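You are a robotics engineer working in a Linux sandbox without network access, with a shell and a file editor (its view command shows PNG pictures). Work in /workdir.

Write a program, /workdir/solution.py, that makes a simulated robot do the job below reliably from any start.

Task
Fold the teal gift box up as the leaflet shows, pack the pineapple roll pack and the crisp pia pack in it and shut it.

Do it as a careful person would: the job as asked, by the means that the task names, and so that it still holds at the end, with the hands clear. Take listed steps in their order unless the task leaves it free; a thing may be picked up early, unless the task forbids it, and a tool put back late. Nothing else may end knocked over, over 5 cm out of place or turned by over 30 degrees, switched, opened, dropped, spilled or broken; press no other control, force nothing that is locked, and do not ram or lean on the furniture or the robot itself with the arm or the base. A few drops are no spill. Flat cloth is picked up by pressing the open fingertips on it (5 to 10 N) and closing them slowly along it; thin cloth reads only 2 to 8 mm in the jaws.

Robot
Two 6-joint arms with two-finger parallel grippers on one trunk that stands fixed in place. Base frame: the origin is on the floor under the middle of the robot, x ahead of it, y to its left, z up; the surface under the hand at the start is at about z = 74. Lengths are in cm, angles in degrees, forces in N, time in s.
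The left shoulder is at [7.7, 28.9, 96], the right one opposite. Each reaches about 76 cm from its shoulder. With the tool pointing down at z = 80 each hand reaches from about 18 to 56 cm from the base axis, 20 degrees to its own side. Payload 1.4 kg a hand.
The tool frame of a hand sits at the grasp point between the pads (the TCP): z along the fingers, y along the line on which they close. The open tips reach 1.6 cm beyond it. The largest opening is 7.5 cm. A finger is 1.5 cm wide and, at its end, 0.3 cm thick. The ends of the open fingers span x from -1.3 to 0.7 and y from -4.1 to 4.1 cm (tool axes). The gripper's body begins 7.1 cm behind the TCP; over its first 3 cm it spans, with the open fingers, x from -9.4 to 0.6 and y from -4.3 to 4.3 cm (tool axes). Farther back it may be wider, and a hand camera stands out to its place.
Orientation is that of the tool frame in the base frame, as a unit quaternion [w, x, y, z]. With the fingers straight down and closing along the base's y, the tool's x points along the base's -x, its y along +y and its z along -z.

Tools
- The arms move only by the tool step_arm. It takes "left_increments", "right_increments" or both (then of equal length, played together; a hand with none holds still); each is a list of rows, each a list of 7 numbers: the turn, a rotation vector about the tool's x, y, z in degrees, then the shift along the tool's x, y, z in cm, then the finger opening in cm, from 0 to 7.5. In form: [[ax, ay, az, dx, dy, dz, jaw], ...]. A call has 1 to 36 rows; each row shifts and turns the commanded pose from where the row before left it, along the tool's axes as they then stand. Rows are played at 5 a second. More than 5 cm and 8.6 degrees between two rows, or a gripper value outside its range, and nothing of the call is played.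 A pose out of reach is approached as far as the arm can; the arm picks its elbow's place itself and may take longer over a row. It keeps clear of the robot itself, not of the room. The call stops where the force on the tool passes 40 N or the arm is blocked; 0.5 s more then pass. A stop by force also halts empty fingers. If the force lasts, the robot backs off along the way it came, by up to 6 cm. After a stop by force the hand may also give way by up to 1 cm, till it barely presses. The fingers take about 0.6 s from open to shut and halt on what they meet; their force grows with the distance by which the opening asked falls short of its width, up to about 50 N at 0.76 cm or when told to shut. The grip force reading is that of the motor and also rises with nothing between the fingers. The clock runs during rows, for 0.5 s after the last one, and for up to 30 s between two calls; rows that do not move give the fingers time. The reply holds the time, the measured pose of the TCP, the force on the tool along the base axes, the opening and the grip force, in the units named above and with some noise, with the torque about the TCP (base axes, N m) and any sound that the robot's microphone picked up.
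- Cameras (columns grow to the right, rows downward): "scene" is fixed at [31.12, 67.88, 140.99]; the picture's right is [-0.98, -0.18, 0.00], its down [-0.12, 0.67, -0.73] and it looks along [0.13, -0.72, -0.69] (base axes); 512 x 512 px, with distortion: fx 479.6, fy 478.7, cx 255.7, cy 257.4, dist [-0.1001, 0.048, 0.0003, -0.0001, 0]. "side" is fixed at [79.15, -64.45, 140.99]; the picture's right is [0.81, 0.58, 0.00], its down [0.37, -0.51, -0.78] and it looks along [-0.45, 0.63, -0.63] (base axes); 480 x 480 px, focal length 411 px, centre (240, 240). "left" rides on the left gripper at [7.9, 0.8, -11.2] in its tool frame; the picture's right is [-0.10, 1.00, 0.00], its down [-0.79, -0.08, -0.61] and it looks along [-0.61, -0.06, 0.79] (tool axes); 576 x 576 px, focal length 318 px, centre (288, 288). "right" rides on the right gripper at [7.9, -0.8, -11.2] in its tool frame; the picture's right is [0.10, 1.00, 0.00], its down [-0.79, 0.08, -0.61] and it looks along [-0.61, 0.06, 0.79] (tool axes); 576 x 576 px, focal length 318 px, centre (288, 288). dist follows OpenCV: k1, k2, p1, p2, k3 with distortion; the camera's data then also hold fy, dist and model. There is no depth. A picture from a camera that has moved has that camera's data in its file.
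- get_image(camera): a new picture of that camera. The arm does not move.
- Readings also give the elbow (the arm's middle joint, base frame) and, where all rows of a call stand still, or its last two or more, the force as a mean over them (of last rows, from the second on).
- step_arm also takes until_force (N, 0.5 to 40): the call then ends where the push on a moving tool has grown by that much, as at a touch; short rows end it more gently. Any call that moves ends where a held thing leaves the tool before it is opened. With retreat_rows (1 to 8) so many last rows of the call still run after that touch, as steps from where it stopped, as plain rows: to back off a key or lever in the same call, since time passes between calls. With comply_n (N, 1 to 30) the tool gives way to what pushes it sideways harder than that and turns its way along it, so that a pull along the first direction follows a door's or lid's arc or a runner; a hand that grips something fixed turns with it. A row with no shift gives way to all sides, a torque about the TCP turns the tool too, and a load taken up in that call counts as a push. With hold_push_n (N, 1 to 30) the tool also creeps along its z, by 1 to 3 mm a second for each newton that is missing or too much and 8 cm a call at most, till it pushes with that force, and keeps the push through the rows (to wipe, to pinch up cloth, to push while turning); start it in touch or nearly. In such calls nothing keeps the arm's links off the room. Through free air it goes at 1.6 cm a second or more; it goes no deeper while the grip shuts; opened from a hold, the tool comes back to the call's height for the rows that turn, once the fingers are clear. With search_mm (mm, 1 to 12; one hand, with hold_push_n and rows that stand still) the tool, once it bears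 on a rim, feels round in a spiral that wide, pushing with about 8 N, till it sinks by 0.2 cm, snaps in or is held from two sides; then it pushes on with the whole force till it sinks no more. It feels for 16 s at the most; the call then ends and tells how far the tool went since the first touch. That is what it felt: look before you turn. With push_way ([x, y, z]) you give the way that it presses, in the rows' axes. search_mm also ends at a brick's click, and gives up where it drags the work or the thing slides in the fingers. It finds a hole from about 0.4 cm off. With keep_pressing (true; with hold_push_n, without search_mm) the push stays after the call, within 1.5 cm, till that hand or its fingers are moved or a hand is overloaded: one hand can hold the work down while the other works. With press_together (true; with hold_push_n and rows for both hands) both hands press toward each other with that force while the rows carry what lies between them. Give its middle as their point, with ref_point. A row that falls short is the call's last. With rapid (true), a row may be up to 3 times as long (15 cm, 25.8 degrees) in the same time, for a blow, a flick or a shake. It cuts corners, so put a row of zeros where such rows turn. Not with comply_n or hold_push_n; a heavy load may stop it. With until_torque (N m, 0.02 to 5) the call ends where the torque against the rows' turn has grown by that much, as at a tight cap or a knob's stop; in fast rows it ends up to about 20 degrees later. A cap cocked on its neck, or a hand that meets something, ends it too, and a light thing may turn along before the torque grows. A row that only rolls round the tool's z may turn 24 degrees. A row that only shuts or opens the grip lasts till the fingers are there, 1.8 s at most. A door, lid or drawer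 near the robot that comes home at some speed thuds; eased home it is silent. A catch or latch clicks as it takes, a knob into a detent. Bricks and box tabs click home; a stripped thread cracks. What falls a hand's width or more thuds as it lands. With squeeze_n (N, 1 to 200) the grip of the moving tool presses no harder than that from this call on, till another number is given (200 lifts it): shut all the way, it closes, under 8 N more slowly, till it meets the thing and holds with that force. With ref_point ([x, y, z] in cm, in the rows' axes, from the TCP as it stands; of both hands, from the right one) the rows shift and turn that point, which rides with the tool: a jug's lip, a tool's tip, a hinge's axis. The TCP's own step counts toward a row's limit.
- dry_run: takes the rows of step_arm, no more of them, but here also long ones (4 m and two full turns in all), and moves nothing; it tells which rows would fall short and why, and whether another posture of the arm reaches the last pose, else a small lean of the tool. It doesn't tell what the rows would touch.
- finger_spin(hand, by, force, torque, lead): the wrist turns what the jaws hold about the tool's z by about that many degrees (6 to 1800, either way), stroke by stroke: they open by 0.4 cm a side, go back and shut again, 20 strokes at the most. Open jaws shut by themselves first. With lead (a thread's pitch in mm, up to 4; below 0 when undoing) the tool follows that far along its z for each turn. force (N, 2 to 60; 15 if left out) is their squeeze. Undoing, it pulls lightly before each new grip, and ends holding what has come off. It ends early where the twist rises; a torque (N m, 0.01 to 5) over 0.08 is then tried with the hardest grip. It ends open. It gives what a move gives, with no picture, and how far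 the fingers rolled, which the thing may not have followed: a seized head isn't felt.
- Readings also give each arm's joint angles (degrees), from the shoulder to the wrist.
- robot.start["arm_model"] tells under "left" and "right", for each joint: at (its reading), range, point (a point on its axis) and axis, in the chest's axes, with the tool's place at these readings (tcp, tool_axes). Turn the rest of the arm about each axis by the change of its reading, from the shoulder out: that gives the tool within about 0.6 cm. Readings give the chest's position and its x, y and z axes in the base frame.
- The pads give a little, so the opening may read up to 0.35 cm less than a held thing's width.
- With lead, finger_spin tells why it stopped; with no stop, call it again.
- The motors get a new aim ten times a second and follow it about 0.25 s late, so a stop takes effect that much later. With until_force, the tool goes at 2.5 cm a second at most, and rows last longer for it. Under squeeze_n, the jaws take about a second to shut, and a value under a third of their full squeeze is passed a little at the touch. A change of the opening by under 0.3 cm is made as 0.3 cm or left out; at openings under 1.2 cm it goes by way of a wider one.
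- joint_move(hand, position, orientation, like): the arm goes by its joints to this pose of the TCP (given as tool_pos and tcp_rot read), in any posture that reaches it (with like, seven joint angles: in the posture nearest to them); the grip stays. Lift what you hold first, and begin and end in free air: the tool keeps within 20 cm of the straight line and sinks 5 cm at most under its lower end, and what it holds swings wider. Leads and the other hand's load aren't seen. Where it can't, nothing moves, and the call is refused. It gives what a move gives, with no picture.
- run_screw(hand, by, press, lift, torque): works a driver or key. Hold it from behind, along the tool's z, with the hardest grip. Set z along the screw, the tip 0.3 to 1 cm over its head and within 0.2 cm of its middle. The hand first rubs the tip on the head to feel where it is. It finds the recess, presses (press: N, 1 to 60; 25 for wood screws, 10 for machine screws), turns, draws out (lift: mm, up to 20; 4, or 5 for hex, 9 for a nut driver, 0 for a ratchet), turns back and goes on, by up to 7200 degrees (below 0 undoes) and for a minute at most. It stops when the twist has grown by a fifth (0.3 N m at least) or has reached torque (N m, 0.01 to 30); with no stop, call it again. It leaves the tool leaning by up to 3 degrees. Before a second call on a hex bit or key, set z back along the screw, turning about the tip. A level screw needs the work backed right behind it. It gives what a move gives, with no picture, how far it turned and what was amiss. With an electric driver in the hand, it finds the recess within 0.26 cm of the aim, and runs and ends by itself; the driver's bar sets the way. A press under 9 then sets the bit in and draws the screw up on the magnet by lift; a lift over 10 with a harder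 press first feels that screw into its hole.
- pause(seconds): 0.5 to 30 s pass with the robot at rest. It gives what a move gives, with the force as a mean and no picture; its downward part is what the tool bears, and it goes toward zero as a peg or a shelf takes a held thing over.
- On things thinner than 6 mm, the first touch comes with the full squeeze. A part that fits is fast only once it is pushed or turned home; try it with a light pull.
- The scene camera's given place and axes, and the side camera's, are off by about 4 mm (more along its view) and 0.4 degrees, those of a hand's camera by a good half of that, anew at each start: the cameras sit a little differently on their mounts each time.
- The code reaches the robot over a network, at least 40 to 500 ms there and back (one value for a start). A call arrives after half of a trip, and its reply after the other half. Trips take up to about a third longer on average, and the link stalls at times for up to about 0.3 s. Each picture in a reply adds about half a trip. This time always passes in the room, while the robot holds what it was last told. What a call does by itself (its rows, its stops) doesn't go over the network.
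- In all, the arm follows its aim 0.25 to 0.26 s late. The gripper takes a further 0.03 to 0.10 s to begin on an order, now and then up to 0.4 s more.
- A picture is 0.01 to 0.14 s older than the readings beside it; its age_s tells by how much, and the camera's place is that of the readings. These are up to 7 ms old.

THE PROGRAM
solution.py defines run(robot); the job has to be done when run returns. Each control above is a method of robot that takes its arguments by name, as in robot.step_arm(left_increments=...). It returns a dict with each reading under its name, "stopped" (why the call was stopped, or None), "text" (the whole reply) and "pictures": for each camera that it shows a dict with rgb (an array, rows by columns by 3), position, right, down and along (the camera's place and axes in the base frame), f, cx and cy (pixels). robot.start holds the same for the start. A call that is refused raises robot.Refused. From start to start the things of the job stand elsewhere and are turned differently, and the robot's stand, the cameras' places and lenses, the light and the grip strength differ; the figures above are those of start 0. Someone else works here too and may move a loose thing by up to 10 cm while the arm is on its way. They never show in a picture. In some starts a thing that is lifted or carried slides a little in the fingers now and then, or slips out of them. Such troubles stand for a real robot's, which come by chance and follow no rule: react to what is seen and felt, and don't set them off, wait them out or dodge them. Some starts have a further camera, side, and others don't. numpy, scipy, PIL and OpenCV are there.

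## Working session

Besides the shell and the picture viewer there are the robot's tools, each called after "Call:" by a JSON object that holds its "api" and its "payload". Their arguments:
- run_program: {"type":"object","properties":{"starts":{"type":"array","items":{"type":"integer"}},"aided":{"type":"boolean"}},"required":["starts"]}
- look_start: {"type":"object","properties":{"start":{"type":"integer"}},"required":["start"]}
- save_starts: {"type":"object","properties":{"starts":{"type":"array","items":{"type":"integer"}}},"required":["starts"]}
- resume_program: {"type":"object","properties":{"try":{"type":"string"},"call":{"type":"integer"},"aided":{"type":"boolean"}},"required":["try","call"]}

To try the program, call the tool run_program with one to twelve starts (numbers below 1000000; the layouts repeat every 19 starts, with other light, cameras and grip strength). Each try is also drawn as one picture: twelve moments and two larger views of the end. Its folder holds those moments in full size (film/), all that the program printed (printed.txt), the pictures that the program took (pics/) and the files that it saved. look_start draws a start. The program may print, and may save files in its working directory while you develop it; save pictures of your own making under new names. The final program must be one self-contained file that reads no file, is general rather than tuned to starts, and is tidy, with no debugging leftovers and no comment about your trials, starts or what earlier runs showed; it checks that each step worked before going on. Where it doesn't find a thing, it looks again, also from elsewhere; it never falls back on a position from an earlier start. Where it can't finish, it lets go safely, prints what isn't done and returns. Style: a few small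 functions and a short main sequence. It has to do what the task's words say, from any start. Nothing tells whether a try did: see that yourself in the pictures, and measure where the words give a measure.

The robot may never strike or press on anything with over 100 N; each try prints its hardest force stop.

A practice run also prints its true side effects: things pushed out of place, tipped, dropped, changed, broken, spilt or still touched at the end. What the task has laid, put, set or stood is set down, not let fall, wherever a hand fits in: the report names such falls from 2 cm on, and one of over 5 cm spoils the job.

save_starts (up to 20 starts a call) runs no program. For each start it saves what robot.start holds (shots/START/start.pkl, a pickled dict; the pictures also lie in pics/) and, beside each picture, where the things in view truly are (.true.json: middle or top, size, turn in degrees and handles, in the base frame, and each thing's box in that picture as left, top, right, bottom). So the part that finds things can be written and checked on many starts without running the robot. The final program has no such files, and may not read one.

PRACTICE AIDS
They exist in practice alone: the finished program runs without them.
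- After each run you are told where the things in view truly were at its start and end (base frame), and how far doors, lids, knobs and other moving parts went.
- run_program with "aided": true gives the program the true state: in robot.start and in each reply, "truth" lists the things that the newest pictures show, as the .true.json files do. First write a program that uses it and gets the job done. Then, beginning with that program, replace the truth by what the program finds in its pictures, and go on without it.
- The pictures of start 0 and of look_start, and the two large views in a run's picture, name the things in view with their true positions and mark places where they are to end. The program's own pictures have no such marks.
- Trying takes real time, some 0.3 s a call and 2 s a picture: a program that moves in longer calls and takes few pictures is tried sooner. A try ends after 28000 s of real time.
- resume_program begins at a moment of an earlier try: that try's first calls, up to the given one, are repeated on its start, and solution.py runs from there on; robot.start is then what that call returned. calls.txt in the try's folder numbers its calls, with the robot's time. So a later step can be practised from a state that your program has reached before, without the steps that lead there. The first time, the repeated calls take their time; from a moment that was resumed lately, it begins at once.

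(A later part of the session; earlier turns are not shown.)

```bash
cd /workdir && cat dev/core.py
```

```text
import re

import cv2
import numpy as np
from scipy.optimize import lsq_linear
from scipy.spatial.transform import Rotation

TABLE = 74.0
JOINTS = [0, 1, 3, 4, 5, 6]
STICTION = np.array([.42, .95, .88, .9, .7, .75])
SAG = np.array([0, -.15, -.17, 0, 0, 0])
STIFFNESS = np.array([75, 75, 75, 11, 10, 10.])
DOWN = np.diag([-1., 1, -1])
TIP = np.array([.6, 0, 1.3])
BULK = np.array([(7.9, 0, -11.2, 19.4), (0, 0, 0, 20.8)]  # points of the hand, each with the least x that clears the trunk
                + [(x, y, z, least) for x, z, least in ((0, 1, 17), (0, -7, 18.9), (-9.4, -8, 18.9)) for y in (-4.2, 4.2)])
OPEN = 7.5
EX, EY, EZ = np.eye(3)


class Trouble(Exception):
    """A step cannot be carried on."""


def turn(axis, degrees):
    return cv2.Rodrigues(np.radians(degrees) * np.asarray(axis, float))[0]


def turn_vector(rotation):
    return np.degrees(Rotation.from_matrix(rotation).as_rotvec())


def frame(rotation=np.eye(3), origin=(0, 0, 0)):
    pose = np.eye(4)
    pose[:3, :3], pose[:3, 3] = rotation, origin
    return pose


def moved(pose, x=0., y=0., z=0.):
    return frame(origin=(x, y, z)) @ pose


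def apply(pose, points):
    return np.asarray(points, float) @ pose[:3, :3].T + pose[:3, 3]


def gap(a, b):
    """Distance and angle between two poses."""
    cosine = (np.trace(a[:3, :3].T @ b[:3, :3]) - 1) / 2
    return np.linalg.norm(a[:3, 3] - b[:3, 3]), np.degrees(np.arccos(np.clip(cosine, -1, 1)))


def blend(a, b, share):
    twist = turn_vector(a[:3, :3].T @ b[:3, :3])
    return frame(a[:3, :3] @ turn(twist, share), a[:3, 3] + share * (b[:3, 3] - a[:3, 3]))


def attitude(heading, pitch=25, lean=0):
    """Fingers down, tilted to point along the heading by pitch and to its left by lean."""
    return turn(EZ, heading) @ turn(EX, lean) @ turn(EY, -pitch) @ DOWN


def hand_at(point, rotation, aside=0.):
    """The tool pose that puts the fingertip, or a point aside of it, at a point."""
    return frame(rotation, np.asarray(point, float) - rotation @ (TIP + aside * EY))


class Arm:
    """Kinematics of one arm, its calibration and what it was last told."""

    def __init__(self, start, side):
        chest, model = np.array(start['chest position']), start['arm_model'][side]
        self.side, self.sign = side, 1 if side == 'left' else -1
        self.zero = np.array(model['at'])[JOINTS]
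        self.low, self.high = (np.array(model['range'])[JOINTS] + [3, -3]).T
        self.low[2] = 22
        self.pivots = np.array(model['point'])[JOINTS] + chest
        axes = np.array(model['axis'])[JOINTS]
        self.axes = axes / np.linalg.norm(axes, axis=1)[:, None]
        self.home = frame(Rotation.from_matrix(np.array(model['tool_axes']).T).as_matrix(), model['tcp'] + chest)
        self.error, self.levelled = np.zeros(9), 0.
        self.jaw = OPEN
        self.read(start)
        self.sent = self.reading
        self.rebase()

    def chain(self, joints):
        link, axes, pivots = np.eye(4), [], []
        for axis, pivot, angle in zip(self.axes, self.pivots, joints - self.zero):
            axes.append(link[:3, :3] @ axis)
            pivots.append(apply(link, pivot))
            rotation = turn(axis, angle)
            link = link @ frame(rotation, pivot - rotation @ pivot)
        return link @ self.home, np.array(axes), np.array(pivots)

    def invert(self, pose, joints, offset=0):
        limits = np.array([self.low, self.high]) + offset
        joints = np.clip(joints, *limits)
        for stride in 30 * .8 ** np.arange(25):
            now, axes, pivots = self.chain(joints)
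            miss = np.r_[pose[:3, 3] - now[:3, 3], 7 * np.radians(turn_vector(pose[:3, :3] @ now[:3, :3].T))]
            if np.linalg.norm(miss) < .005:
                break
            slope = np.r_[np.cross(axes, now[:3, 3] - pivots).T, 7 * axes.T]
            joints = joints + lsq_linear(np.radians(slope), miss, np.clip(limits - joints, -stride, stride), 'bvls').x
        return joints, np.linalg.norm(miss)

    def droop(self, joints):
        """How far the hand's weight bends the wrist beyond its reading."""
        pose, axes, pivots = self.chain(joints)
        return .09 * np.cross(apply(pose, (-2, 0, -14)) - pivots[3], -EZ) @ axes[3] * np.eye(6)[3]

    def true_pose(self, joints=None, error=None):
        joints = self.joints if joints is None else joints
        error = self.error if error is None else error
        return frame(origin=error[6:]) @ self.chain(joints + error[:6] + self.droop(joints))[0]

    def solve(self, pose, near):
        """The joint readings at which the tool truly has this pose, and by how much they miss it."""
        offset = self.error[:6] + self.droop(near)
        joints, miss = self.invert(frame(origin=-self.error[6:]) @ pose, near + offset, offset)
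        return joints - self.error[:6] - self.droop(joints - offset), miss

    def leeway(self, pose):
        """The degrees left to the nearest joint's stop at a pose; below zero where it is out of reach or too near the trunk."""
        joints, miss = self.solve(pose, self.solve(pose, self.zero)[0])
        return min(*joints - self.low, *self.high - joints, 4 * self.room(joints)) - 8 * miss

    def room(self, joints):
        """How far hand, camera and wrist stay clear of the trunk."""
        pose, _, pivots = self.chain(joints)
        x, y, z = apply(pose, BULK[:, :3]).T
        return min(*x - BULK[:, 3] + np.maximum(np.abs(y) - 46, 0) + 4.8 * (z > 88.5), pivots[3, 0] - 19.9)

    def read(self, reply):
        w, x, y, z = reply[self.side + '_tcp_rot']
        self.reading = frame(Rotation.from_quat([x, y, z, w]).as_matrix(), reply[self.side + '_tool_pos'])
        self.joints = self.invert(self.reading, np.array(reply[self.side + '_joint angles'])[JOINTS])[0]
        self.width, self.squeeze = reply[self.side + '_width'], reply[self.side + '_gripper_force']

    def rebase(self):
        """Carry on from where the arm stands."""
        self.aim, self.goal = self.joints, self.true_pose()
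        self.drag, self.trim, self.push = np.zeros(6), np.zeros(6), np.zeros(3)

    def order(self):
        """The pose to command so that the soft joints come to their aim against friction and load."""
        pose, axes, pivots = self.chain(self.aim)
        torque = np.cross(axes, (apply(pose, TIP) - pivots) / 100) @ self.push
        joints = self.aim + self.drag + self.trim + SAG + np.degrees(torque / STIFFNESS)
        return moved(self.chain(joints)[0], x=max(-self.room(joints), 0))

    def orders(self, count=1):
        return count * [(self.order(), float(self.jaw))]

    def rows(self, pose, jaw):
        """Rows from the last commanded pose to this one."""
        start, self.sent = self.sent, pose
        distance, angle = gap(start, pose)
        count = int(max(distance / 4.8, angle / 8.3)) + 1
        twist, shift = turn_vector(start[:3, :3].T @ pose[:3, :3]) / count, (pose[:3, 3] - start[:3, 3]) / count
        return [[*twist.tolist(), *(shift @ start[:3, :3] @ turn(twist, i)).tolist(), jaw] for i in range(count)]

    def links(self):
        """Points along the arm from the shoulder to the wrist."""
        pivots = self.chain(self.joints)[2]
        return np.vstack([np.linspace(pivots[i], pivots[i + 1], 7) for i in (1, 2)])

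    def tip(self, aside=0.):
        return apply(self.true_pose(), TIP + aside * EY)

    def lag(self):
        return np.linalg.norm(self.tip() - apply(self.true_pose(self.aim), TIP))

    def level(self, height):
        """Correct the calibration by a touch: the fingertip stands at this height."""
        total = np.clip(self.levelled + height - self.tip()[2], -.35, .35)
        self.error[8] += total - self.levelled
        self.levelled = total
        self.goal = self.true_pose(self.aim)


class Hand(Arm):
    """An arm that moves."""

    def __init__(self, robot, side, other=None):
        super().__init__(robot.start, side)
        self.robot, self.clicks = robot, 0
        self.other = other or Hand(robot, 'right' if side == 'left' else 'left', self)

    def plan(self, *poses, jaw=None, push=(0, 0, 0), step=3., swing=7., rest=1):
        """Orders through the poses, with an opening and a force to exert: one for all poses or one for each."""
        pushes = np.broadcast_to(np.asarray(push, float), (len(poses), 3))
        jaws = np.broadcast_to(self.jaw if jaw is None else jaw, len(poses))
        way, aim, goal, force, opening = [], self.aim, self.goal, self.push, jaws[0]
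        for pose, wanted, width in zip(poses, pushes, jaws):
            distance, angle = gap(goal, pose)
            travel = np.abs(self.solve(pose, aim)[0] - aim).max()
            count = int(max(distance / step, angle / swing, travel / step / 3.5, np.linalg.norm(wanted - force) / 9)) + 1
            for share in np.arange(1, count + 1) / count:
                aim, miss = self.solve(blend(goal, pose, share), aim)
                if miss > 6:
                    raise Trouble(f'the {self.side} hand cannot reach {np.round(pose[:3, 3])}')
                way.append((aim, force + share * (wanted - force), opening + share * (width - opening)))
            goal, force, opening = pose, wanted, width
        self.goal, orders = goal, []
        for aim, self.push, self.jaw in way:
            self.drag = np.clip(self.drag + 10 * (aim - self.aim), -STICTION, STICTION)
            self.aim, self.trim = aim, self.trim * .7
            orders += self.orders()
        return orders + self.orders(rest)

    def move(self, *poses, squeeze=None, **how):
        play({self: self.plan(*poses, **how)}, **({'squeeze_n': squeeze} if squeeze else {}))

    def settle(self, within=.15, tries=3, limit=2.):
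        """Correct what friction and load have left of the way to the goal."""
        for _ in range(tries):
            if self.lag() < within:
                break
            if self.lag() > 5:
                raise Trouble(f'the {self.side} hand is caught')
            miss = self.aim - self.joints
            off = np.abs(miss) > [.08, .1, .1, .2, .2, .3]
            onward = miss * self.drag > .5 * np.abs(miss) * STICTION
            self.trim = np.clip(self.trim + off * miss * np.where(onward, 1, .4), -limit * 20 / STIFFNESS ** .6, limit * 20 / STIFFNESS ** .6)
            self.drag = np.where(off, np.sign(miss) * STICTION, self.drag)
            play({self: self.orders(2)})

    def grip(self, jaw, squeeze=200, rest=4):
        self.jaw = jaw
        play({self: self.orders(rest)}, squeeze_n=squeeze)


def play(plans, **options):
    """Play the orders of one hand or of both together."""
    robot, done, length = next(iter(plans)).robot, 0, max(map(len, plans.values()))
    while done < length:
        rows, owners, before = {hand: [] for hand in plans}, [], {hand: hand.sent for hand in plans}
        while done < length and len(owners) < 33:
            new = {hand: hand.rows(*orders[min(done, len(orders) - 1)]) for hand, orders in plans.items()}
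            count = max(map(len, new.values()))
            for hand in plans:
                rows[hand] += new[hand] + (count - len(new[hand])) * [[0.] * 6 + new[hand][-1][6:]]
            done += 1
            owners += count * [done]
        try:
            reply = robot.step_arm(**{hand.side + '_increments': rows[hand] for hand in plans}, **options)
        except robot.Refused as refusal:
            for hand in plans:
                hand.sent = before[hand]
            raise Trouble(str(refusal))
        lost = re.search(r'row (\d+).*held thing left', reply['stopped'] or '')
        hitch = reply['stopped'] or next((line for line in reply['text'].split('\n') if 'short' in line), None)
        for hand in plans:
            hand.read(reply)
            if reply['stopped']:
                hand.sent = hand.reading
        hand.clicks = hand.other.clicks = hand.clicks + reply['text'].count('click')
        if reply['stopped'] and hand.other not in plans:
            hand.other.read(reply)
            hand.other.sent = hand.other.reading
            play({hand.other: hand.other.orders()})
        if lost:
            done = owners[int(lost[1]) - 1]
        elif hitch:
            raise Trouble(hitch)
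```

```bash
cd /workdir && cat dev/job.py
```

```text
from sight import *
from contextlib import suppress

PACKS = {'yellow': 'pineapple roll pack', 'red': 'crisp pia pack'}
PACK_GRIP = {'yellow': 4.6, 'red': 5.1}
SURVEY = [((-70, 15, -30), (38, 22, 9)), ((-50, 50, -45), (32, 12, 9)), ((-10, 55, -15), (40, 14, 11)),
          ((10, -10, -15), (40, 14, 17)), ((-80, 0, 0), (46, 22, 17)), ((-80, 50, 45), (42, 20, 13))]

EAR_WAYS = {  # x, y, z, heading, pitch, lean
    'back': [(9, 12.1, 2.6, -90, 57, 0), (5.7, 12.1, 2.6, -90, 57, 0), (3.8, 11.4, 2.6, -85, 55, 5), (2.5, 10, 2.7, -75, 52, 5),
             (2.2, 8.2, 2.7, -65, 50, 5), (2.5, 6.4, 2.5, -55, 50, 5), (3.4, 5.2, 2.2, -45, 50, 5)],
    'front': [(-9, 12.2, 1.3, -90, 48, 22), (-5.6, 12.2, 1.3, -90, 48, 22), (-4, 11.6, 1.8, -90, 48, 18), (-2.9, 10.2, 2.6, -90, 50, 10),
              (-2.6, 8.3, 2.9, -90, 50, 3), (-3, 6.4, 2.7, -90, 50, 0), (-4, 5.1, 2.3, -90, 50, 0)]}
SIDE_RISE = [  # y, z, lean, opening, inward force, upward force
    (17.2, 3.3, 45, 0, .8, .5), (15.8, 5.6, 45, 0, .6, .6), (13.8, 7.5, 42, 3.5, .7, .5), (11.4, 8.8, 42, 6, .8, .2),
    (8.6, 9.3, 42, 6.5, 1, -.2), (6.25, 9.05, 42, 6.5, 1.2, -.8)]
SIDE_ROLL = [(5.1, 8.3, 38, 6, 1.1, -1.6), (4.25, 7.1, 28, 5.6, .4, -2), (3.8, 5.4, 18, 5.3, -.3, -2.2), (4.15, 3.35, 8, 4.65, 0, -2),
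             (4.85, 2.15, 3, 3.9, 0, -1.5), (5.7, 1.6, 0, 3, 0, -1)]
LATCHED = {'outer': 89.6, 'top': 81, 'inner': 98.5, 'front ear': 90, 'back ear': 90}
WING_WAY = [  # x, y, heading, lean
    (8.6, 11.1, -90, 0), (5.6, 11.1, -90, 0), (3.7, 10.6, -85, 5), (2.6, 9.3, -75, 5),
    (2.4, 7.4, -65, 5), (2.7, 5.6, -55, 5), (3.3, 4.7, -50, 5), (4.15, 4.1, -45, 5)]


def sided(hand, point, heading, pitch, lean=0, aside=0.):
    """A pose that is given for the left hand, mirrored for the right."""
    return hand_at(np.multiply(point, (1, hand.sign, 1)), attitude(hand.sign * heading, pitch, hand.sign * lean), hand.sign * aside)


def pinch(hand, x, y, slant, off=0.):
    """The tool pose, on the flat blank, that takes a panel by its faces from the hand's side and the blank's end."""
    end, out, cosine, sine = np.sign(x) * EX, hand.sign * EY, np.cos(np.radians(slant)), np.sin(np.radians(slant))
    along, across = -cosine * end - sine * out, cosine * out - sine * end
    return hand_at((x, hand.sign * y, CARD / 2 + off), np.c_[across, np.cross(along, across), along])


def crease(length, angle):
    """The moment in N cm that bends a crease of this length to an angle."""
    return .022 * length * min(angle, .37 * angle + 8.2)


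def easiest(hand, options, poses):
    """The first option whose poses the arm reaches with ease, or else the one that it reaches best."""
    return max(options, key=lambda option: min(5, *map(hand.leeway, poses(option))))


def rest_pose(hand):
    return sided(hand, (34, 25, TABLE + 23), -65, 35)


def withdraw(*hands):
    play({hand: hand.plan(moved(hand.goal, z=max(TABLE + 15 - hand.goal[2, 3], 0)), rest_pose(hand), jaw=[hand.jaw, OPEN], step=4, rest=3)
          for hand in hands}, squeeze_n=200)


def clamp(hand, panel, squeeze):
    hand.grip(0, squeeze)
    if hand.width < .08:
        raise Trouble(f'the {panel} is not between the fingers')


def back_off(hand):
    """Let go where the hand stands and leave along the fingers; then take up the arm's command as it is."""
    hand.rebase()
    here = hand.goal
    for pose in here, moved(here @ frame(origin=-4 * EZ), z=2):
        with suppress(Trouble):
            hand.move(pose, jaw=min(hand.width + 1.5, OPEN), rest=3)
    with suppress(Trouble):
        withdraw(hand)
        hand.move(hand.goal, rest=3)
    if hand.lag() > .7:
        hand.aim, hand.goal = hand.joints, hand.true_pose()
        hand.sent = hand.order()


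def insist(box, task, done, action, *hands, tries=4):
    """Repeat an action of these hands until the pictures show that it has worked."""
    for _ in range(tries):
        if done():
            return
        try:
            action(box, *hands)
        except Trouble as trouble:
            print(f'Trouble while trying to {task}: {trouble}')
            for hand in hands:
                back_off(hand)
            box.look({name: max(angle, -5) for name, angle in box.folds.items() if abs(angle) > 8}, loose=1.5)
    if not done():
        raise Trouble(f'could not {task}')


def survey(box, *hands):
    """Find the blank, and learn from pictures of it where the hands and cameras truly are."""
    first = [box.view(camera, picture) for camera, picture in box.robot.start['pictures'].items()]
    play({hand: hand.plan(rest_pose(hand), jaw=OPEN, step=4, rest=3) for hand in hands})
    box.photograph()
    for side in box.hands:
        box.mounts[side] = finger_mount([view for view in first + box.views if view.camera == side], box.given_mounts[side])
    box.state[:3] = 38, 0, 0
    box.search(first + box.views, 25, 180)
    box.look(loose=1.5, creep=0, reaches=(40, 25, 16, 10, 6, 4, 3))
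    if not box.fits():
        raise Trouble('the blank is not to be seen')
    middle = np.clip(apply(box.pose, 5 * EX)[1], -9, 9)
    for angles, point in SURVEY:
        play({hand: hand.plan(moved(sided(hand, point, *angles), y=middle, z=TABLE), step=4, rest=5) for hand in hands})
        box.look(loose=0, creep=0, reaches=(25, 16, 10, 6, 4, 3), cameras=box.hands)
        box.calibrate_hands()
    box.calibrate_hands(final=True)
    withdraw(*hands)


def seek_pack(box, colour):
    """Where a pack lies on the table. If it does not show, the hands look for it on their sides."""
    for point in None, (36, 32, 18), (48, 28, 18), (28, 42, 18):
        if point:
            play({hand: hand.plan(moved(sided(hand, point, 0, 15), z=TABLE), step=4, rest=3) for hand in box.hands.values()})
        box.photograph()
        pack = find_pack(box.views, colour)
        if pack is not None:
            return pack
    raise Trouble(f'the {PACKS[colour]} is not to be seen')


def pack_grip(pack, height, pitch=31, lean=0):
    return pack @ hand_at((np.interp(pitch, (-20, 0), (1.5, -1.4)), 0, height), attitude(0, pitch, lean))


def grip_gently(hand, width):
    """Close to a set width. The fingers go by whole millimetres, and would go on if they then stood wider than asked."""
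    for aim in width, width - .1:
        hand.grip(5.8, rest=2)
        hand.grip(hand.width - round(hand.width - aim, 1) + .038, rest=2)
        if hand.squeeze > .9:
            return True
    return False


def take_pack(box, hand, colour, pack, leans):
    """Grip a pack across its width, at the first pitch and lean that the arm reaches. Gives the tool's pose on the pack."""
    for _ in range(4):
        grips = [(end, lean) for lean in leans for end in (pack, pack @ frame(turn(EZ, 180)))]
        pack, lean = easiest(hand, grips, lambda grip: [pack_grip(grip[0], z, *grip[1]) for z in (.5, 9)])
        hand.move(moved(hand.goal, z=max(TABLE + 10 - hand.goal[2, 3], 0)), pack_grip(pack, 10, *lean), pack_grip(pack, 4, *lean), jaw=OPEN, squeeze=200)
        hand.settle(.2, 2)
        box.photograph([hand.side])
        seen = fit_pack(box.views, colour, pack)
        if seen is not None and gap(seen, pack)[0] < 2 and gap(seen, pack)[1] < 15:
            hand.move(pack_grip(seen, 3.5, *lean), pack_grip(seen, .5, *lean), step=1.5)
            hand.settle(.3, 1)
            if grip_gently(hand, PACK_GRIP[colour]):
                return hand_at(apply(np.linalg.inv(seen), hand.tip()) * (1, 0, 1), attitude(0, *lean))
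            hand.grip(OPEN)
        hand.move(pack_grip(pack, 12, *lean))
        pack = seek_pack(box, colour)
    raise Trouble(f'cannot grip the {PACKS[colour]}')


def park_packs(box, left, right):
    """Lay the packs to either side, out of the way of the folding."""
    packs = {colour: seek_pack(box, colour) for colour in PACKS}
    for hand, colour in zip((right, left), sorted(packs, key=lambda colour: packs[colour][1, 3])):
        spot = place(38, 40 * hand.sign, 0)

        def parked():
            packs[colour] = seek_pack(box, colour)
            return gap(packs[colour], spot)[0] < 2.5 and abs(packs[colour][1, 0]) < .4

        def park(box, hand):
            grasp = take_pack(box, hand, colour, packs[colour], [(pitch, lean) for lean in (0, 12, -12) for pitch in (31, 15, 42, 0, -10, -20)])
            hand.move(moved(hand.goal, z=1.4), moved(spot @ grasp, z=1.4))
            hand.move(moved(spot @ grasp, z=-.1), step=.5, push=-EZ)
            hand.grip(OPEN)
            withdraw(hand)

        insist(box, f'lay the {PACKS[colour]} aside', parked, park, hand)


def shift_blank(box, *hands):
    """Draw the flat blank square before the robot, with the fingertips as pegs in the notches behind the back ears."""
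    def peg(hand, pose, y, z):
        point = apply(pose, (12.3 + .4 * (y - 9), hand.sign * y, z))
        ahead, aside, _ = point - hand.pivots[0]
        return hand_at(point, attitude(np.degrees(np.arctan2(aside, ahead)), np.interp(np.hypot(ahead, aside), (38, 60), (22, 46))))

    def skim(hand, pose, y):
        """A fingertip that is pushed ahead would dig in, so it goes a little higher."""
        way = (peg(hand, pose, y, 0) - hand.goal)[:2, 3]
        ahead = way @ hand.goal[:2, 2] / np.linalg.norm(way) / np.linalg.norm(hand.goal[:2, 2])
        return hand.plan(peg(hand, pose, y, lift[hand] + .35 * max(ahead, 0)), step=.7)

    play({hand: hand.plan(peg(hand, box.pose, 11, 8), jaw=0, rest=3) for hand in hands})
    box.look()
    start, lift = box.pose, dict.fromkeys(hands, -.2)
    goal = place(np.clip(min(apply(start, [(12.2, 8.7, 0), (12.2, -8.7, 0)])[:, 0]) - 12.7, 28.5, 35), 0, 0)
    play({hand: hand.plan(peg(hand, start, 11, 6), peg(hand, start, 11, 1.2))
          + hand.plan(peg(hand, start, 11, -.5), step=.4, rest=3) for hand in hands})
    for hand in hands:
        hand.level(TABLE)
    length = max(gap(peg(hand, start, 8.7, 0), peg(hand, goal, 8.7, 0))[0] for hand in hands)
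    for stop in [(start, 9.9)] + [(blend(start, goal, share), 8.7) for share in np.linspace(0, 1 + .5 / length, int(length / 1.5) + 2)]:
        play({hand: skim(hand, *stop) for hand in hands})
        for hand in hands:
            lift[hand] = max(lift[hand] + .8 * (TABLE + .12 - hand.tip()[2]) + .2 * max(hand.lag() - 1.2, 0), -.6)
    play({hand: hand.plan(peg(hand, goal, 9.5, .8), peg(hand, goal, 10.5, 8), rest=3) for hand in hands})
    withdraw(*hands)
    box.look(dict(x=goal[0, 3], y=0, yaw=0))


def pry(box, hand, flap, edge, out, heading, pitch, top, least):
    """Lift a flat flap to a height: one finger stands behind its crease while the other draws its edge up."""
    side, foot = np.sign(turn(EZ, heading) @ EY @ out), np.array([*edge, CARD]) + out * (.7 - OPEN)
    pitch = easiest(hand, pitch + np.arange(0, 16, 5),
                    lambda pitch: [box.pose @ hand_at(foot, attitude(heading, pitch, side * lift), -side * 3.4) for lift in (-6, top)])

    def at(z, lift, width=OPEN):
        return box.pose @ hand_at(foot + z * EZ, attitude(heading, pitch, side * lift), -side * width / 2)

    def lever(box, hand):
        hand.move(at(7, -1.5), jaw=OPEN, squeeze=200, rest=3)
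        box.look()
        hand.move(at(5, -1.5), at(1.2, -1.5))
        hand.settle()
        hand.move(at(.1, -1.5), at(0, -1.5), push=[-3 * EZ, -25 * EZ], step=.5)
        hand.move(at(0, 1.5, 6.8), push=-25 * EZ, jaw=0, swing=.5, squeeze=4)
        hand.move(at(0, top, 6.7), push=-25 * EZ, swing=3, squeeze=8)
        hand.move(at(.2, top, 6.6), at(2, top), at(8, top / 2), jaw=OPEN, squeeze=200, rest=3)
        box.look({flap: max(box[flap], 14)})

    insist(box, f'lift the {flap} flap', lambda: box.height(flap) > least, lever, hand, tries=6)
    withdraw(hand)


def pry_front(box):
    hand = box.hands['left' if box['yaw'] > 4 else 'right']
    pry(box, hand, 'front', (-11.85, 3.5 * hand.sign), -EX, -90 * hand.sign, 15, 38, 1.7)


def set_up(box, left, right):
    """Bring the blank within reach. If its front may then overhang the table, that is lifted first."""
    box.look(creep=0)
    if box['x'] > 37:
        pry_front(box)
    insist(box, 'slide the blank into place', lambda: 27.5 < box['x'] < 36.3 and abs(box['y']) < 2.5 and abs(box['yaw']) < 7,
           shift_blank, left, right, tries=6)


def lift_back(box, hand, helper):
    """Slip a finger under the raised wing and lift the lid, and the back wall with it, while the helper holds the base."""
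    def at(wall, y, x=15.75, z=-.1, lid=0):
        return box.pose @ hand_at(apply(panel_pose('lid', {'back': wall, 'lid': lid}), (x, y, z)), attitude(0, max(10 - wall / 5, 0), -55))

    def hold(z):
        return box.pose @ hand_at((-1.8, -4, z), attitude(80, 30))

    helper.move(hold(7), hold(1.3), jaw=6)
    helper.settle(.4, 1)
    helper.move(hold(.4), hold(.2), push=[-3 * EZ, -15 * EZ], step=.5, rest=3)
    box.look()
    hand.move(at(0, 13.2, 16.25, 7.3), at(0, 13.2, 16.25, 1.3), jaw=0)
    hand.move(at(0, 13, 16.25, .4), step=.5)
    hand.settle()
    hand.move(at(0, 11, 16.25, .4), at(0, 9.8, 16.25, 1.15), at(0, 8.5, 15.95, .85), at(0, 7.2, z=.45), push=-2 * EY, step=.5)
    walls = 8, 15, 22, 32, 42, 55, 68, 80, 92
    forces = [turn(EY, -wall) @ EZ * (crease(16, wall) + 9 * np.cos(np.radians(wall))) / 9.9 - 2 * EY for wall in walls]
    hand.move(*[at(wall, 6.8, lid=wall / 7) for wall in walls], push=forces, step=1)
    hand.settle(.6, 1)
    hand.move(at(75, 6.8), at(55, 7), at(38, 7.3), at(36, 10, z=-.85), at(36, 14, z=-.85))
    helper.move(hold(.6), hold(7))
    withdraw(hand, helper)
    box.look({'back': 40, 'left wing': 20})


def lid_grip(hand, pose, wall, y=5.5, off=0., slant=63):
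    return pose @ panel_pose('lid', {'back': wall}) @ pinch(hand, 17.2, y, slant, off)


def carry(box, hand, x, within=(1.3, 5)):
    """Slide the box by its lid until it stands square at this distance before the robot."""
    def at(pose, wall, *where):
        return hand_at(apply(lid_grip(hand, pose, wall, *where), TIP), lid_grip(hand, pose, max(wall, 60), slant=58 if x > 40 else 66)[:3, :3])

    def slide(box, hand):
        wall = box['back'] + .45 * box['lid']
        lift = .09 * max(60 - wall, 0)
        hand.move(at(box.pose, wall, 13.5, 1), jaw=6.5, squeeze=200)
        hand.move(at(box.pose, wall, 5.5, 1), at(box.pose, wall, 5.5, lift), step=1.5)
        hand.settle(.3, 1)
        clamp(hand, 'lid', 40)
        hand.move(at(goal, 88 if x > 40 else wall, 5.5, lift), step=1)
        hand.settle(.2, 2)
        hand.grip(6.5)
        hand.move(at(goal, wall + 3), at(goal, wall + 3, 13.5), step=1.5)
        withdraw(hand)
        box.look({'x': x, 'y': 0, 'yaw': 0, 'back': wall, 'left wing': 12, 'lid': 2})

    goal = place(x, 0, 0)
    insist(box, 'move the box into reach', lambda: np.less(gap(box.pose, goal), within).all(), slide, hand)


def lift_flaps(box, left, right):
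    """Get every panel that has to be taken hold of off the table."""
    def lift(box, *hands):
        pry(box, left, 'left wing', (18.3, 12.35), EY, 0, 30, 38, .65)
        lift_back(box, *hands)
< truncated lines 307-320 >
        return moved(pose @ panel_pose(ear, {wall: angle, ear: bent}) @ moved(grip, y=hand.sign * out), z=-sink)

    def near(out):
        return hand_at(apply(at(max(box[wall], 27), out, bent=box[ear]), TIP), at(first)[:3, :3])

    pose, first = box.pose, max(box[wall], 41)
    hand.move(moved(at(75, 6), z=4), moved(near(3.5), z=2), jaw=2.6, squeeze=200, rest=3)
    box.look()
    pose = box.pose
    hand.move(near(3.5), step=1)
    hand.settle(.2, 2)
    hand.move(near(0), step=1)
    hand.settle(.3, 1)
    for dwell in 20, 30, 30:
        clamp(hand, ear, 30)
        hand.move(*[at(angle, sink=.2) for angle in np.linspace(first, 157, 14)], push=-3 * EZ)
        hand.settle(.2, 1)
        box.robot.pause(seconds=dwell)
        first = least + 2
        hand.move(*[at(angle, sink=.2) for angle in np.linspace(157, first, 8)[1:]], push=-EZ)
        hand.move(at(first), jaw=3.2, rest=4)
        box.look({wall: first, f'left {wall} ear': -10, f'right {wall} ear': -10})
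        if box[wall] > least:
            break
    hand.grip(0, 30)
    hand.move(at(leave, sink=.2, bent=-5), push=-3 * EZ, step=1)
    hand.grip(2.6)
    hand.move(at(leave, 4, bent=-5), moved(at(leave, 6, bent=-5), z=5))
    withdraw(hand)
    box.look({wall: leave})


def raise_walls(box, left, right):
    insist(box, 'stand the back wall up', lambda: box['back'] > 70,
           lambda box, hand: twist_wall(box, hand, 'back', pinch(hand, 9.35, 11.2, 58), 18, 76, 82), right)
    carry(box, left, 42.7)
    insist(box, 'stand the front wall up', lambda: box['front'] > 62,
           lambda box, hand: twist_wall(box, hand, 'front', pinch(hand, -9.45, 11.8, 61), 15, 85, 70), right)


def lean_lid(box, hand, wall):
    hand.move(moved(lid_grip(hand, box.pose, wall), z=-.1), push=-5 * EZ, step=.5)
    hand.settle(.35, 1)
    box.look({'back': wall})


def hold_lid(box, hand, wall):
    """Pinch the standing lid and press the box to the table with it."""
    now = max(box['back'], 74)
    hand.move(lid_grip(hand, box.pose, now, 14, .5), jaw=6, squeeze=200)
    hand.move(lid_grip(hand, box.pose, now, 5.5, .3), lid_grip(hand, box.pose, now), step=1.5)
    hand.settle(.3, 1)
    clamp(hand, 'lid', 50)
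    lean_lid(box, hand, wall)


def let_slip(box, hand):
    """Open a pinch and leave to the side."""
    hand.move(hand.goal, rest=2)
    hand.grip(4.5)
    hand.move(moved(hand.goal, *8.5 * hand.sign * box.pose[:3, 1] + EZ))
    withdraw(hand)


def sweep_ear(box, hand, wall):
    """Push an ear in and far over with the fingertips, so that it stays in."""
    way = [box.pose @ sided(hand, stop[:3], *stop[3:]) for stop in EAR_WAYS[wall]]
    inward = -EX if wall == 'back' else EX
    forces = [crease(5.5, angle) / 4.3 * turn(EZ, -angle * hand.sign * inward[0]) @ inward for angle in (0, 10, 35, 60, 90, 120, 150)]
    hand.move(moved(way[0], y=4 * hand.sign, z=5), way[0], jaw=0, squeeze=200)
    hand.settle(.3, 1)
    hand.move(*way[:5], push=forces[:5], step=1)
    hand.settle(.4, 1)
    hand.move(*way[5:], push=forces[5:], step=1)
    hand.settle(.2, 2)
    box.robot.pause(seconds=2)
    hand.move(*way[5:2:-1], box.pose @ sided(hand, (-1.5 * inward[0], 12, 9), -80, 45), step=1, rest=3)
    box.look({f'{hand.side} {wall} ear': 80, wall: box[wall]})


def nudge_front(box, hand):
    """Push the front wall upright again."""
    def at(x, z):
        return box.pose @ sided(hand, (x, 5, z), -90, 35, 12)

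    hand.move(at(-10.5, 10), at(-10, 4), jaw=0)
    hand.move(at(-6.6, 4), step=1, push=EX)
    hand.settle(.3, 1)
    hand.move(at(-8.5, 4.2), at(-9, 10), step=.8, rest=3)
    box.look({'front': 86})


def fold_ears(box, left, right):
    def open_ears():
        return [wall for wall in EAR_WAYS if box[f'{hand.side} {wall} ear'] < 62]

    def sweep(box, hand, helper):
        carry(box, left, 42.5, (2.2, 6))
        hold_lid(box, helper, 81)
        for wall in open_ears():
            sweep_ear(box, hand, wall)
        withdraw(hand)
        let_slip(box, helper)
        box.look()
        for wall in EAR_WAYS:
            box.measure(f'{hand.side} {wall} ear')

    for hand, helper in (right, left), (left, right):
        insist(box, f'fold the {hand.side} ears in', lambda: not open_ears(), sweep, hand, helper, tries=3)


def roll_side(box, hand, helper):
    """Sweep a side up, roll it over the ears between the fingers, and press its tabs home."""
    def at(y, z, lean, jaw=0, *_):
        deep = np.interp(z, (1.5, 4.6), (1, 0)) * (y < 9)
        return box.pose @ sided(hand, (-2.1 + .8 * deep, y, z), 0, np.interp(y, (14, 19.5), (36 - 5 * deep, 20)), -lean, -jaw / 2)

    def follow(way, step):
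        hand.move(*[at(*stop) for stop in way], jaw=[stop[3] for stop in way], push=[(0, -hand.sign * stop[4], stop[5]) for stop in way], step=step)

    hold_lid(box, helper, 88 if box[helper.side + ' outer'] > 80 else 81)
    insist(box, 'push the front wall upright', lambda: box['front'] > 83, nudge_front, hand, tries=3)
    hand.move(moved(at(22.3, 9, 45), x=-3), at(22.3, 5, 45), at(22.3, .9, 45), jaw=0, squeeze=200)
    hand.settle(.2, 2)
    hand.move(at(21.3, .55, 45), at(19.6, .55, 45), at(18.6, 1.4, 45), step=.7)
    follow(SIDE_RISE, 1)
    box.look({hand.side + ' outer': 88, hand.side + ' top': 10, hand.side + ' inner': 32})
    lean_lid(box, helper, 90)
    follow(SIDE_ROLL, .7)
    hand.settle(.3, 1)
    for squeeze in 32, 40, 50:
        hand.move(at(7.8, 1.6, 0), jaw=0, squeeze=squeeze, rest=8)
        hand.move(at(8, 1.5, -14), push=-8 * EZ, swing=2.5, rest=5)
        hand.move(at(8, 1.7, -12), rest=2)
        hand.move(hand.goal, at(7.7, 1.8, 0), jaw=3, swing=4)
        if hand.clicks > 1:
            break
    withdraw(hand)
    let_slip(box, helper)
    box.look({f'{hand.side} {part}': angle for part, angle in LATCHED.items()})


def fold_sides(box, left, right):
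    for hand, helper in (left, right), (right, left):
        carry(box, left, 42.5, (2.2, 6))
        hand.clicks = helper.clicks = 0
        insist(box, f'latch the {hand.side} side', lambda: box[hand.side + ' outer'] > 80 and hand.clicks > 1, roll_side, hand, helper, tries=3)
        box.fix({f'{hand.side} {part}': angle for part, angle in LATCHED.items()})
    box.fix({'front': 89.5, 'back': 89.6})


def put_pack(box, colour, level):
    """Set a pack down in the box, lengthwise and against the back wall, which leaves room for the tuck flap."""
    def at(x, y, z):
        return box.pose @ moved(grasp, x, hand.sign * y, z)

    pack = seek_pack(box, colour)
    hand = box.hands['left' if pack[1, 3] > box['y'] else 'right']
    grasp = take_pack(box, hand, colour, pack, [(31, 0), (24, 0)])
    if not box.holds(hand.goal):
        hand.move(moved(hand.goal, z=2), at(-2, 18, 3), at(-2, 16, 8.5), at(-2, 4, 8.5), step=2.5, rest=0)
    hand.move(at(0, 0, 7.6), step=2.5)
    hand.settle(.2, 2)
    box.look()
    held = fit_pack(box.views, colour, hand.true_pose() @ np.linalg.inv(grasp), freedom=[0])
    if held is not None:
        grasp = blend(grasp, np.linalg.inv(held) @ hand.true_pose(), .6)
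    elif hand.squeeze < .6:
        raise Trouble(f'the {PACKS[colour]} has slipped out of the fingers')
    hand.move(at(.1, 0, 7.2), at(.1, 0, level + 1.3), step=1)
    hand.move(at(.8, 0, level + .3), at(.8, 0, level - .1), step=.4, push=[EX, EX - EZ])
    hand.settle(.4, 1)
    hand.grip(6.4)
    hand.move(at(.4, 0, 7), at(-3, 0, 11), at(-3, 16, 13))
    withdraw(hand)
    box.look()


def fill(box, left, right):
    def packed():
        pack = fit_pack(box.views, colour, moved(box.pose, z=level), least=.3)
        return pack is not None and gap(pack, moved(box.pose, z=level))[0] < 2.6

    carry(box, left, 40.4)
    box.filled = True
    for colour, level in zip(PACKS, (CARD, CARD + 1.8)):
        insist(box, f'put the {PACKS[colour]} in', packed, lambda box, *hands: put_pack(box, colour, level), left, right)


def tuck_grip(box, hand, lid, tuck):
    """The pose that pinches the tuck flap. The hand follows the flap's turn only until it lies level."""
    def at(lid, tuck):
        return box.pose @ panel_pose('tuck', {'back': 89.6, 'lid': lid, 'tuck': tuck}) @ pinch(hand, 25.4, 4.3, 50)

    return hand_at(apply(at(lid, tuck), TIP), at(0, min(lid + tuck, 88))[:3, :3])


def hold_tuck(box, hand):
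    """Pinch the top of the lid and press the box to the table with it."""
    grip = tuck_grip(box, hand, box['lid'], box['tuck'])
    hand.move(moved(grip, -4, 13 * hand.sign), moved(grip, *7 * hand.sign * box.pose[:3, 1]), jaw=5, squeeze=200)
    hand.move(grip, step=1.5)
    hand.settle(.3, 1)
    clamp(hand, 'tuck flap', 50)
    hand.move(moved(hand.goal, z=-.1), push=-4 * EZ, rest=3)
    box.look()


def sweep_wing(box, hand, helper):
    """Push a wing in and hold it far over, so that it stays in."""
    def at(x, y, heading, lean):
        return box.pose @ sided(hand, (x, y, 11.8), heading, 57, lean)

    hold_tuck(box, helper)
    way = [at(*stop) for stop in WING_WAY]
    forces = [crease(10.7, angle) / 4 * turn(EZ, hand.sign * angle) @ -EX for angle in (0, 10, 35, 60, 90, 120, 138, 155)]
    hand.move(at(3, 17, -90, 0), at(8.6, 15.5, -90, 0), way[0], jaw=0, squeeze=200)
    hand.settle(.3, 1)
    hand.move(*way[:5], push=forces[:5], step=1)
    hand.settle(.3, 1)
    hand.move(*way[5:], push=forces[5:], step=1)
    hand.settle(.2, 2)
    box.robot.pause(seconds=15)
    hand.move(*way[6:3:-1], at(-.5, 8, -70, 5), at(-1, 15, -80, 0), step=1)
    withdraw(hand)
    let_slip(box, helper)
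    box.look({hand.side + ' wing': 92})
    box.measure(hand.side + ' wing')


def fold_wings(box, left, right):
    for hand, helper in (right, left), (left, right):
        insist(box, f'fold the {hand.side} wing in', lambda: box[hand.side + ' wing'] > 83, sweep_wing, hand, helper, tries=3)


def bend_tuck(box, hand):
    """Hold the lid upright by its tuck flap, and the flap bent level."""
    hold_tuck(box, hand)
    way = np.linspace((box['lid'], min(box['tuck'], 88 - box['lid'])), (1, 87), 9)[1:]
    hand.move(*[moved(tuck_grip(box, hand, *stop), z=-.1) for stop in way], push=-3 * EZ)
    hand.settle(.3, 1)
    box.robot.pause(seconds=5)
    box.look({'lid': 1, 'tuck': 85})


def lid_point(panel, x, lid, tuck=0, off=.1):
    return apply(panel_pose(panel, {'back': 89.6, 'lid': lid, 'tuck': tuck}), (x, 2, -off))


def tucked(box):
    return box['lid'] > 63 and box['tuck'] > 74


def back_up(box, hand):
    """Set the fingertips against the back of the box, so that it cannot slide away."""
    def at(x, y, z):
        return box.pose @ sided(hand, (x, y, z), -87, 48, -16)

    hand.move(at(8.5, 17, 9), at(8.5, 1.2, 3.3), jaw=0, squeeze=200)
    hand.move(at(6.3, 1.2, 3.3), step=.5)
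    hand.settle(.5, 1)
    box.look()


def astride(box, lid, tuck, jaw=4.4, off=.1):
    """The pose with one fingertip on the tuck flap and the other behind the lid."""
    point = lid_point('tuck', np.interp(tuck, (90, 112), (27.2, 26.9)), lid, tuck, off)
    return box.pose @ hand_at(point, attitude(-90, 52, np.interp(lid, (12, 69), (-8, 29))), -jaw / 2)


def catch_tuck(box, hand, helper):
    """Set a fingertip on the tuck flap. While the lid stands upright, the helper bends the flap for it. Gives both angles."""
    box.measure('tuck')
    upright = box['lid'] < 10
    if upright:
        bend_tuck(box, helper)
    lid, tuck = box['lid'], 88 if upright else box['tuck']
    hand.move(moved(astride(box, lid, tuck, 5.8, 2), -3, 13, 2), astride(box, lid, tuck, 5.8, 1.2), jaw=5.8, squeeze=200, step=2)
    hand.settle(.25, 2)
    if upright:
        hand.move(astride(box, lid, tuck, 5.8, -.8), step=.4, push=-4 * EZ, rest=3)
        helper.move(helper.goal, rest=2)
        helper.grip(1.6)
        helper.move(helper.goal @ frame(origin=-6 * EZ), step=1)
        withdraw(helper)
        return lid + 3, tuck + 12
    hand.move(astride(box, lid, tuck, 5.8), astride(box, lid + 8, tuck + 5, 5.8), step=.4, push=-EZ, rest=3)
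    return lid + 8, tuck + 5


def guide_tuck(box, hand, helper):
    """Lower the lid between two fingertips: one on the lid, and one that holds the tuck flap in behind the front wall."""
    lid, tuck = catch_tuck(box, hand, helper)
    stages = [(lid + 10, 117)] + [stage for stage in ((35, 117), (54, 117), (69, 114)) if stage[0] > lid + 10]
    for number, stage in enumerate(stages):
        if stage[0] > 42 and helper.jaw:
            back_up(box, helper)
        way, jaws = np.linspace((lid, tuck), stage, 4)[1:], [hand.jaw, min(hand.jaw, 5), 4.4]
        lid, tuck = stage
        hand.move(*[astride(box, *stop, jaw) for stop, jaw in zip(way, jaws)], jaw=jaws,
                  push=[-3 * turn(EY, -.7 * angle) @ EZ for angle in way[:, 0]], step=.4, rest=3)
        hand.settle(.35, 2)
        if number == 0:
            box.robot.pause(seconds=15)
        box.look({'lid': lid, 'tuck': tuck})
        box.measure('tuck')
        if box['tuck'] < 80 or abs(box['lid'] - lid) > 22:
            raise Trouble('the tuck flap has slipped from the finger')


def shut_lid(box, hand, helper):
    """Lead the tuck flap in and press the lid home."""
    def at(lid, lean=-10, jaw=6., off=.1):
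        return box.pose @ hand_at(lid_point('lid', 19.3, lid, off=off), attitude(-90, 52, lean), jaw / 2)

    if tucked(box):
        hand.move(at(box['lid'], -20, off=6), at(box['lid'], -20, off=1), jaw=6, squeeze=200)
    else:
        guide_tuck(box, hand, helper)
        hand.move(at(73, 20, 4.4), at(78, 7, 5.2), jaw=[4.4, 5.2], push=-3 * EZ, step=.3, swing=3, rest=3)
        box.look({'lid': 77, 'tuck': 95})
    if tucked(box):
        hand.move(at(max(box['lid'], 84), -5), at(91), jaw=6, push=[-5 * EZ, -8 * EZ], step=.4, swing=3)
        hand.settle(.2, 1)
        box.robot.pause(seconds=20)
    hand.move(moved(hand.goal, z=2), moved(hand.goal, z=7), step=1)
    helper.move(moved(helper.goal, x=2), moved(helper.goal, 2, 14 * helper.sign, 5))
    withdraw(hand, helper)
    box.look({'lid': 88, 'tuck': 90} if tucked(box) else {'lid': 50, 'tuck': 62})


def close_box(box, left, right):
    insist(box, 'shut the lid', lambda: box['lid'] > 86, shut_lid, left, right, tries=3)


STEPS = [(survey, 'find the blank'), (park_packs, 'lay the packs aside'), (set_up, 'slide the blank into place'),
         (lift_flaps, 'lift the flaps'), (raise_walls, 'stand the front and back walls up'), (fold_ears, 'fold the ears in'),
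         (fold_sides, 'roll the sides over'), (fill, 'put the packs in'), (fold_wings, 'fold the wings in'), (close_box, 'shut the box')]


def run(robot):
    left = Hand(robot, 'left')
    hands = left, left.other
    box = Box(robot, hands)
    for number, (step, _) in enumerate(STEPS):
        try:
            step(box, *hands)
        except (Trouble, robot.Refused) as trouble:
            for hand in hands:
                back_off(hand)
            print(f'Stopped: {trouble}. Not done:', ', '.join(task for _, task in STEPS[number:]))
            return
    print('The box is folded, packed and shut.')
```

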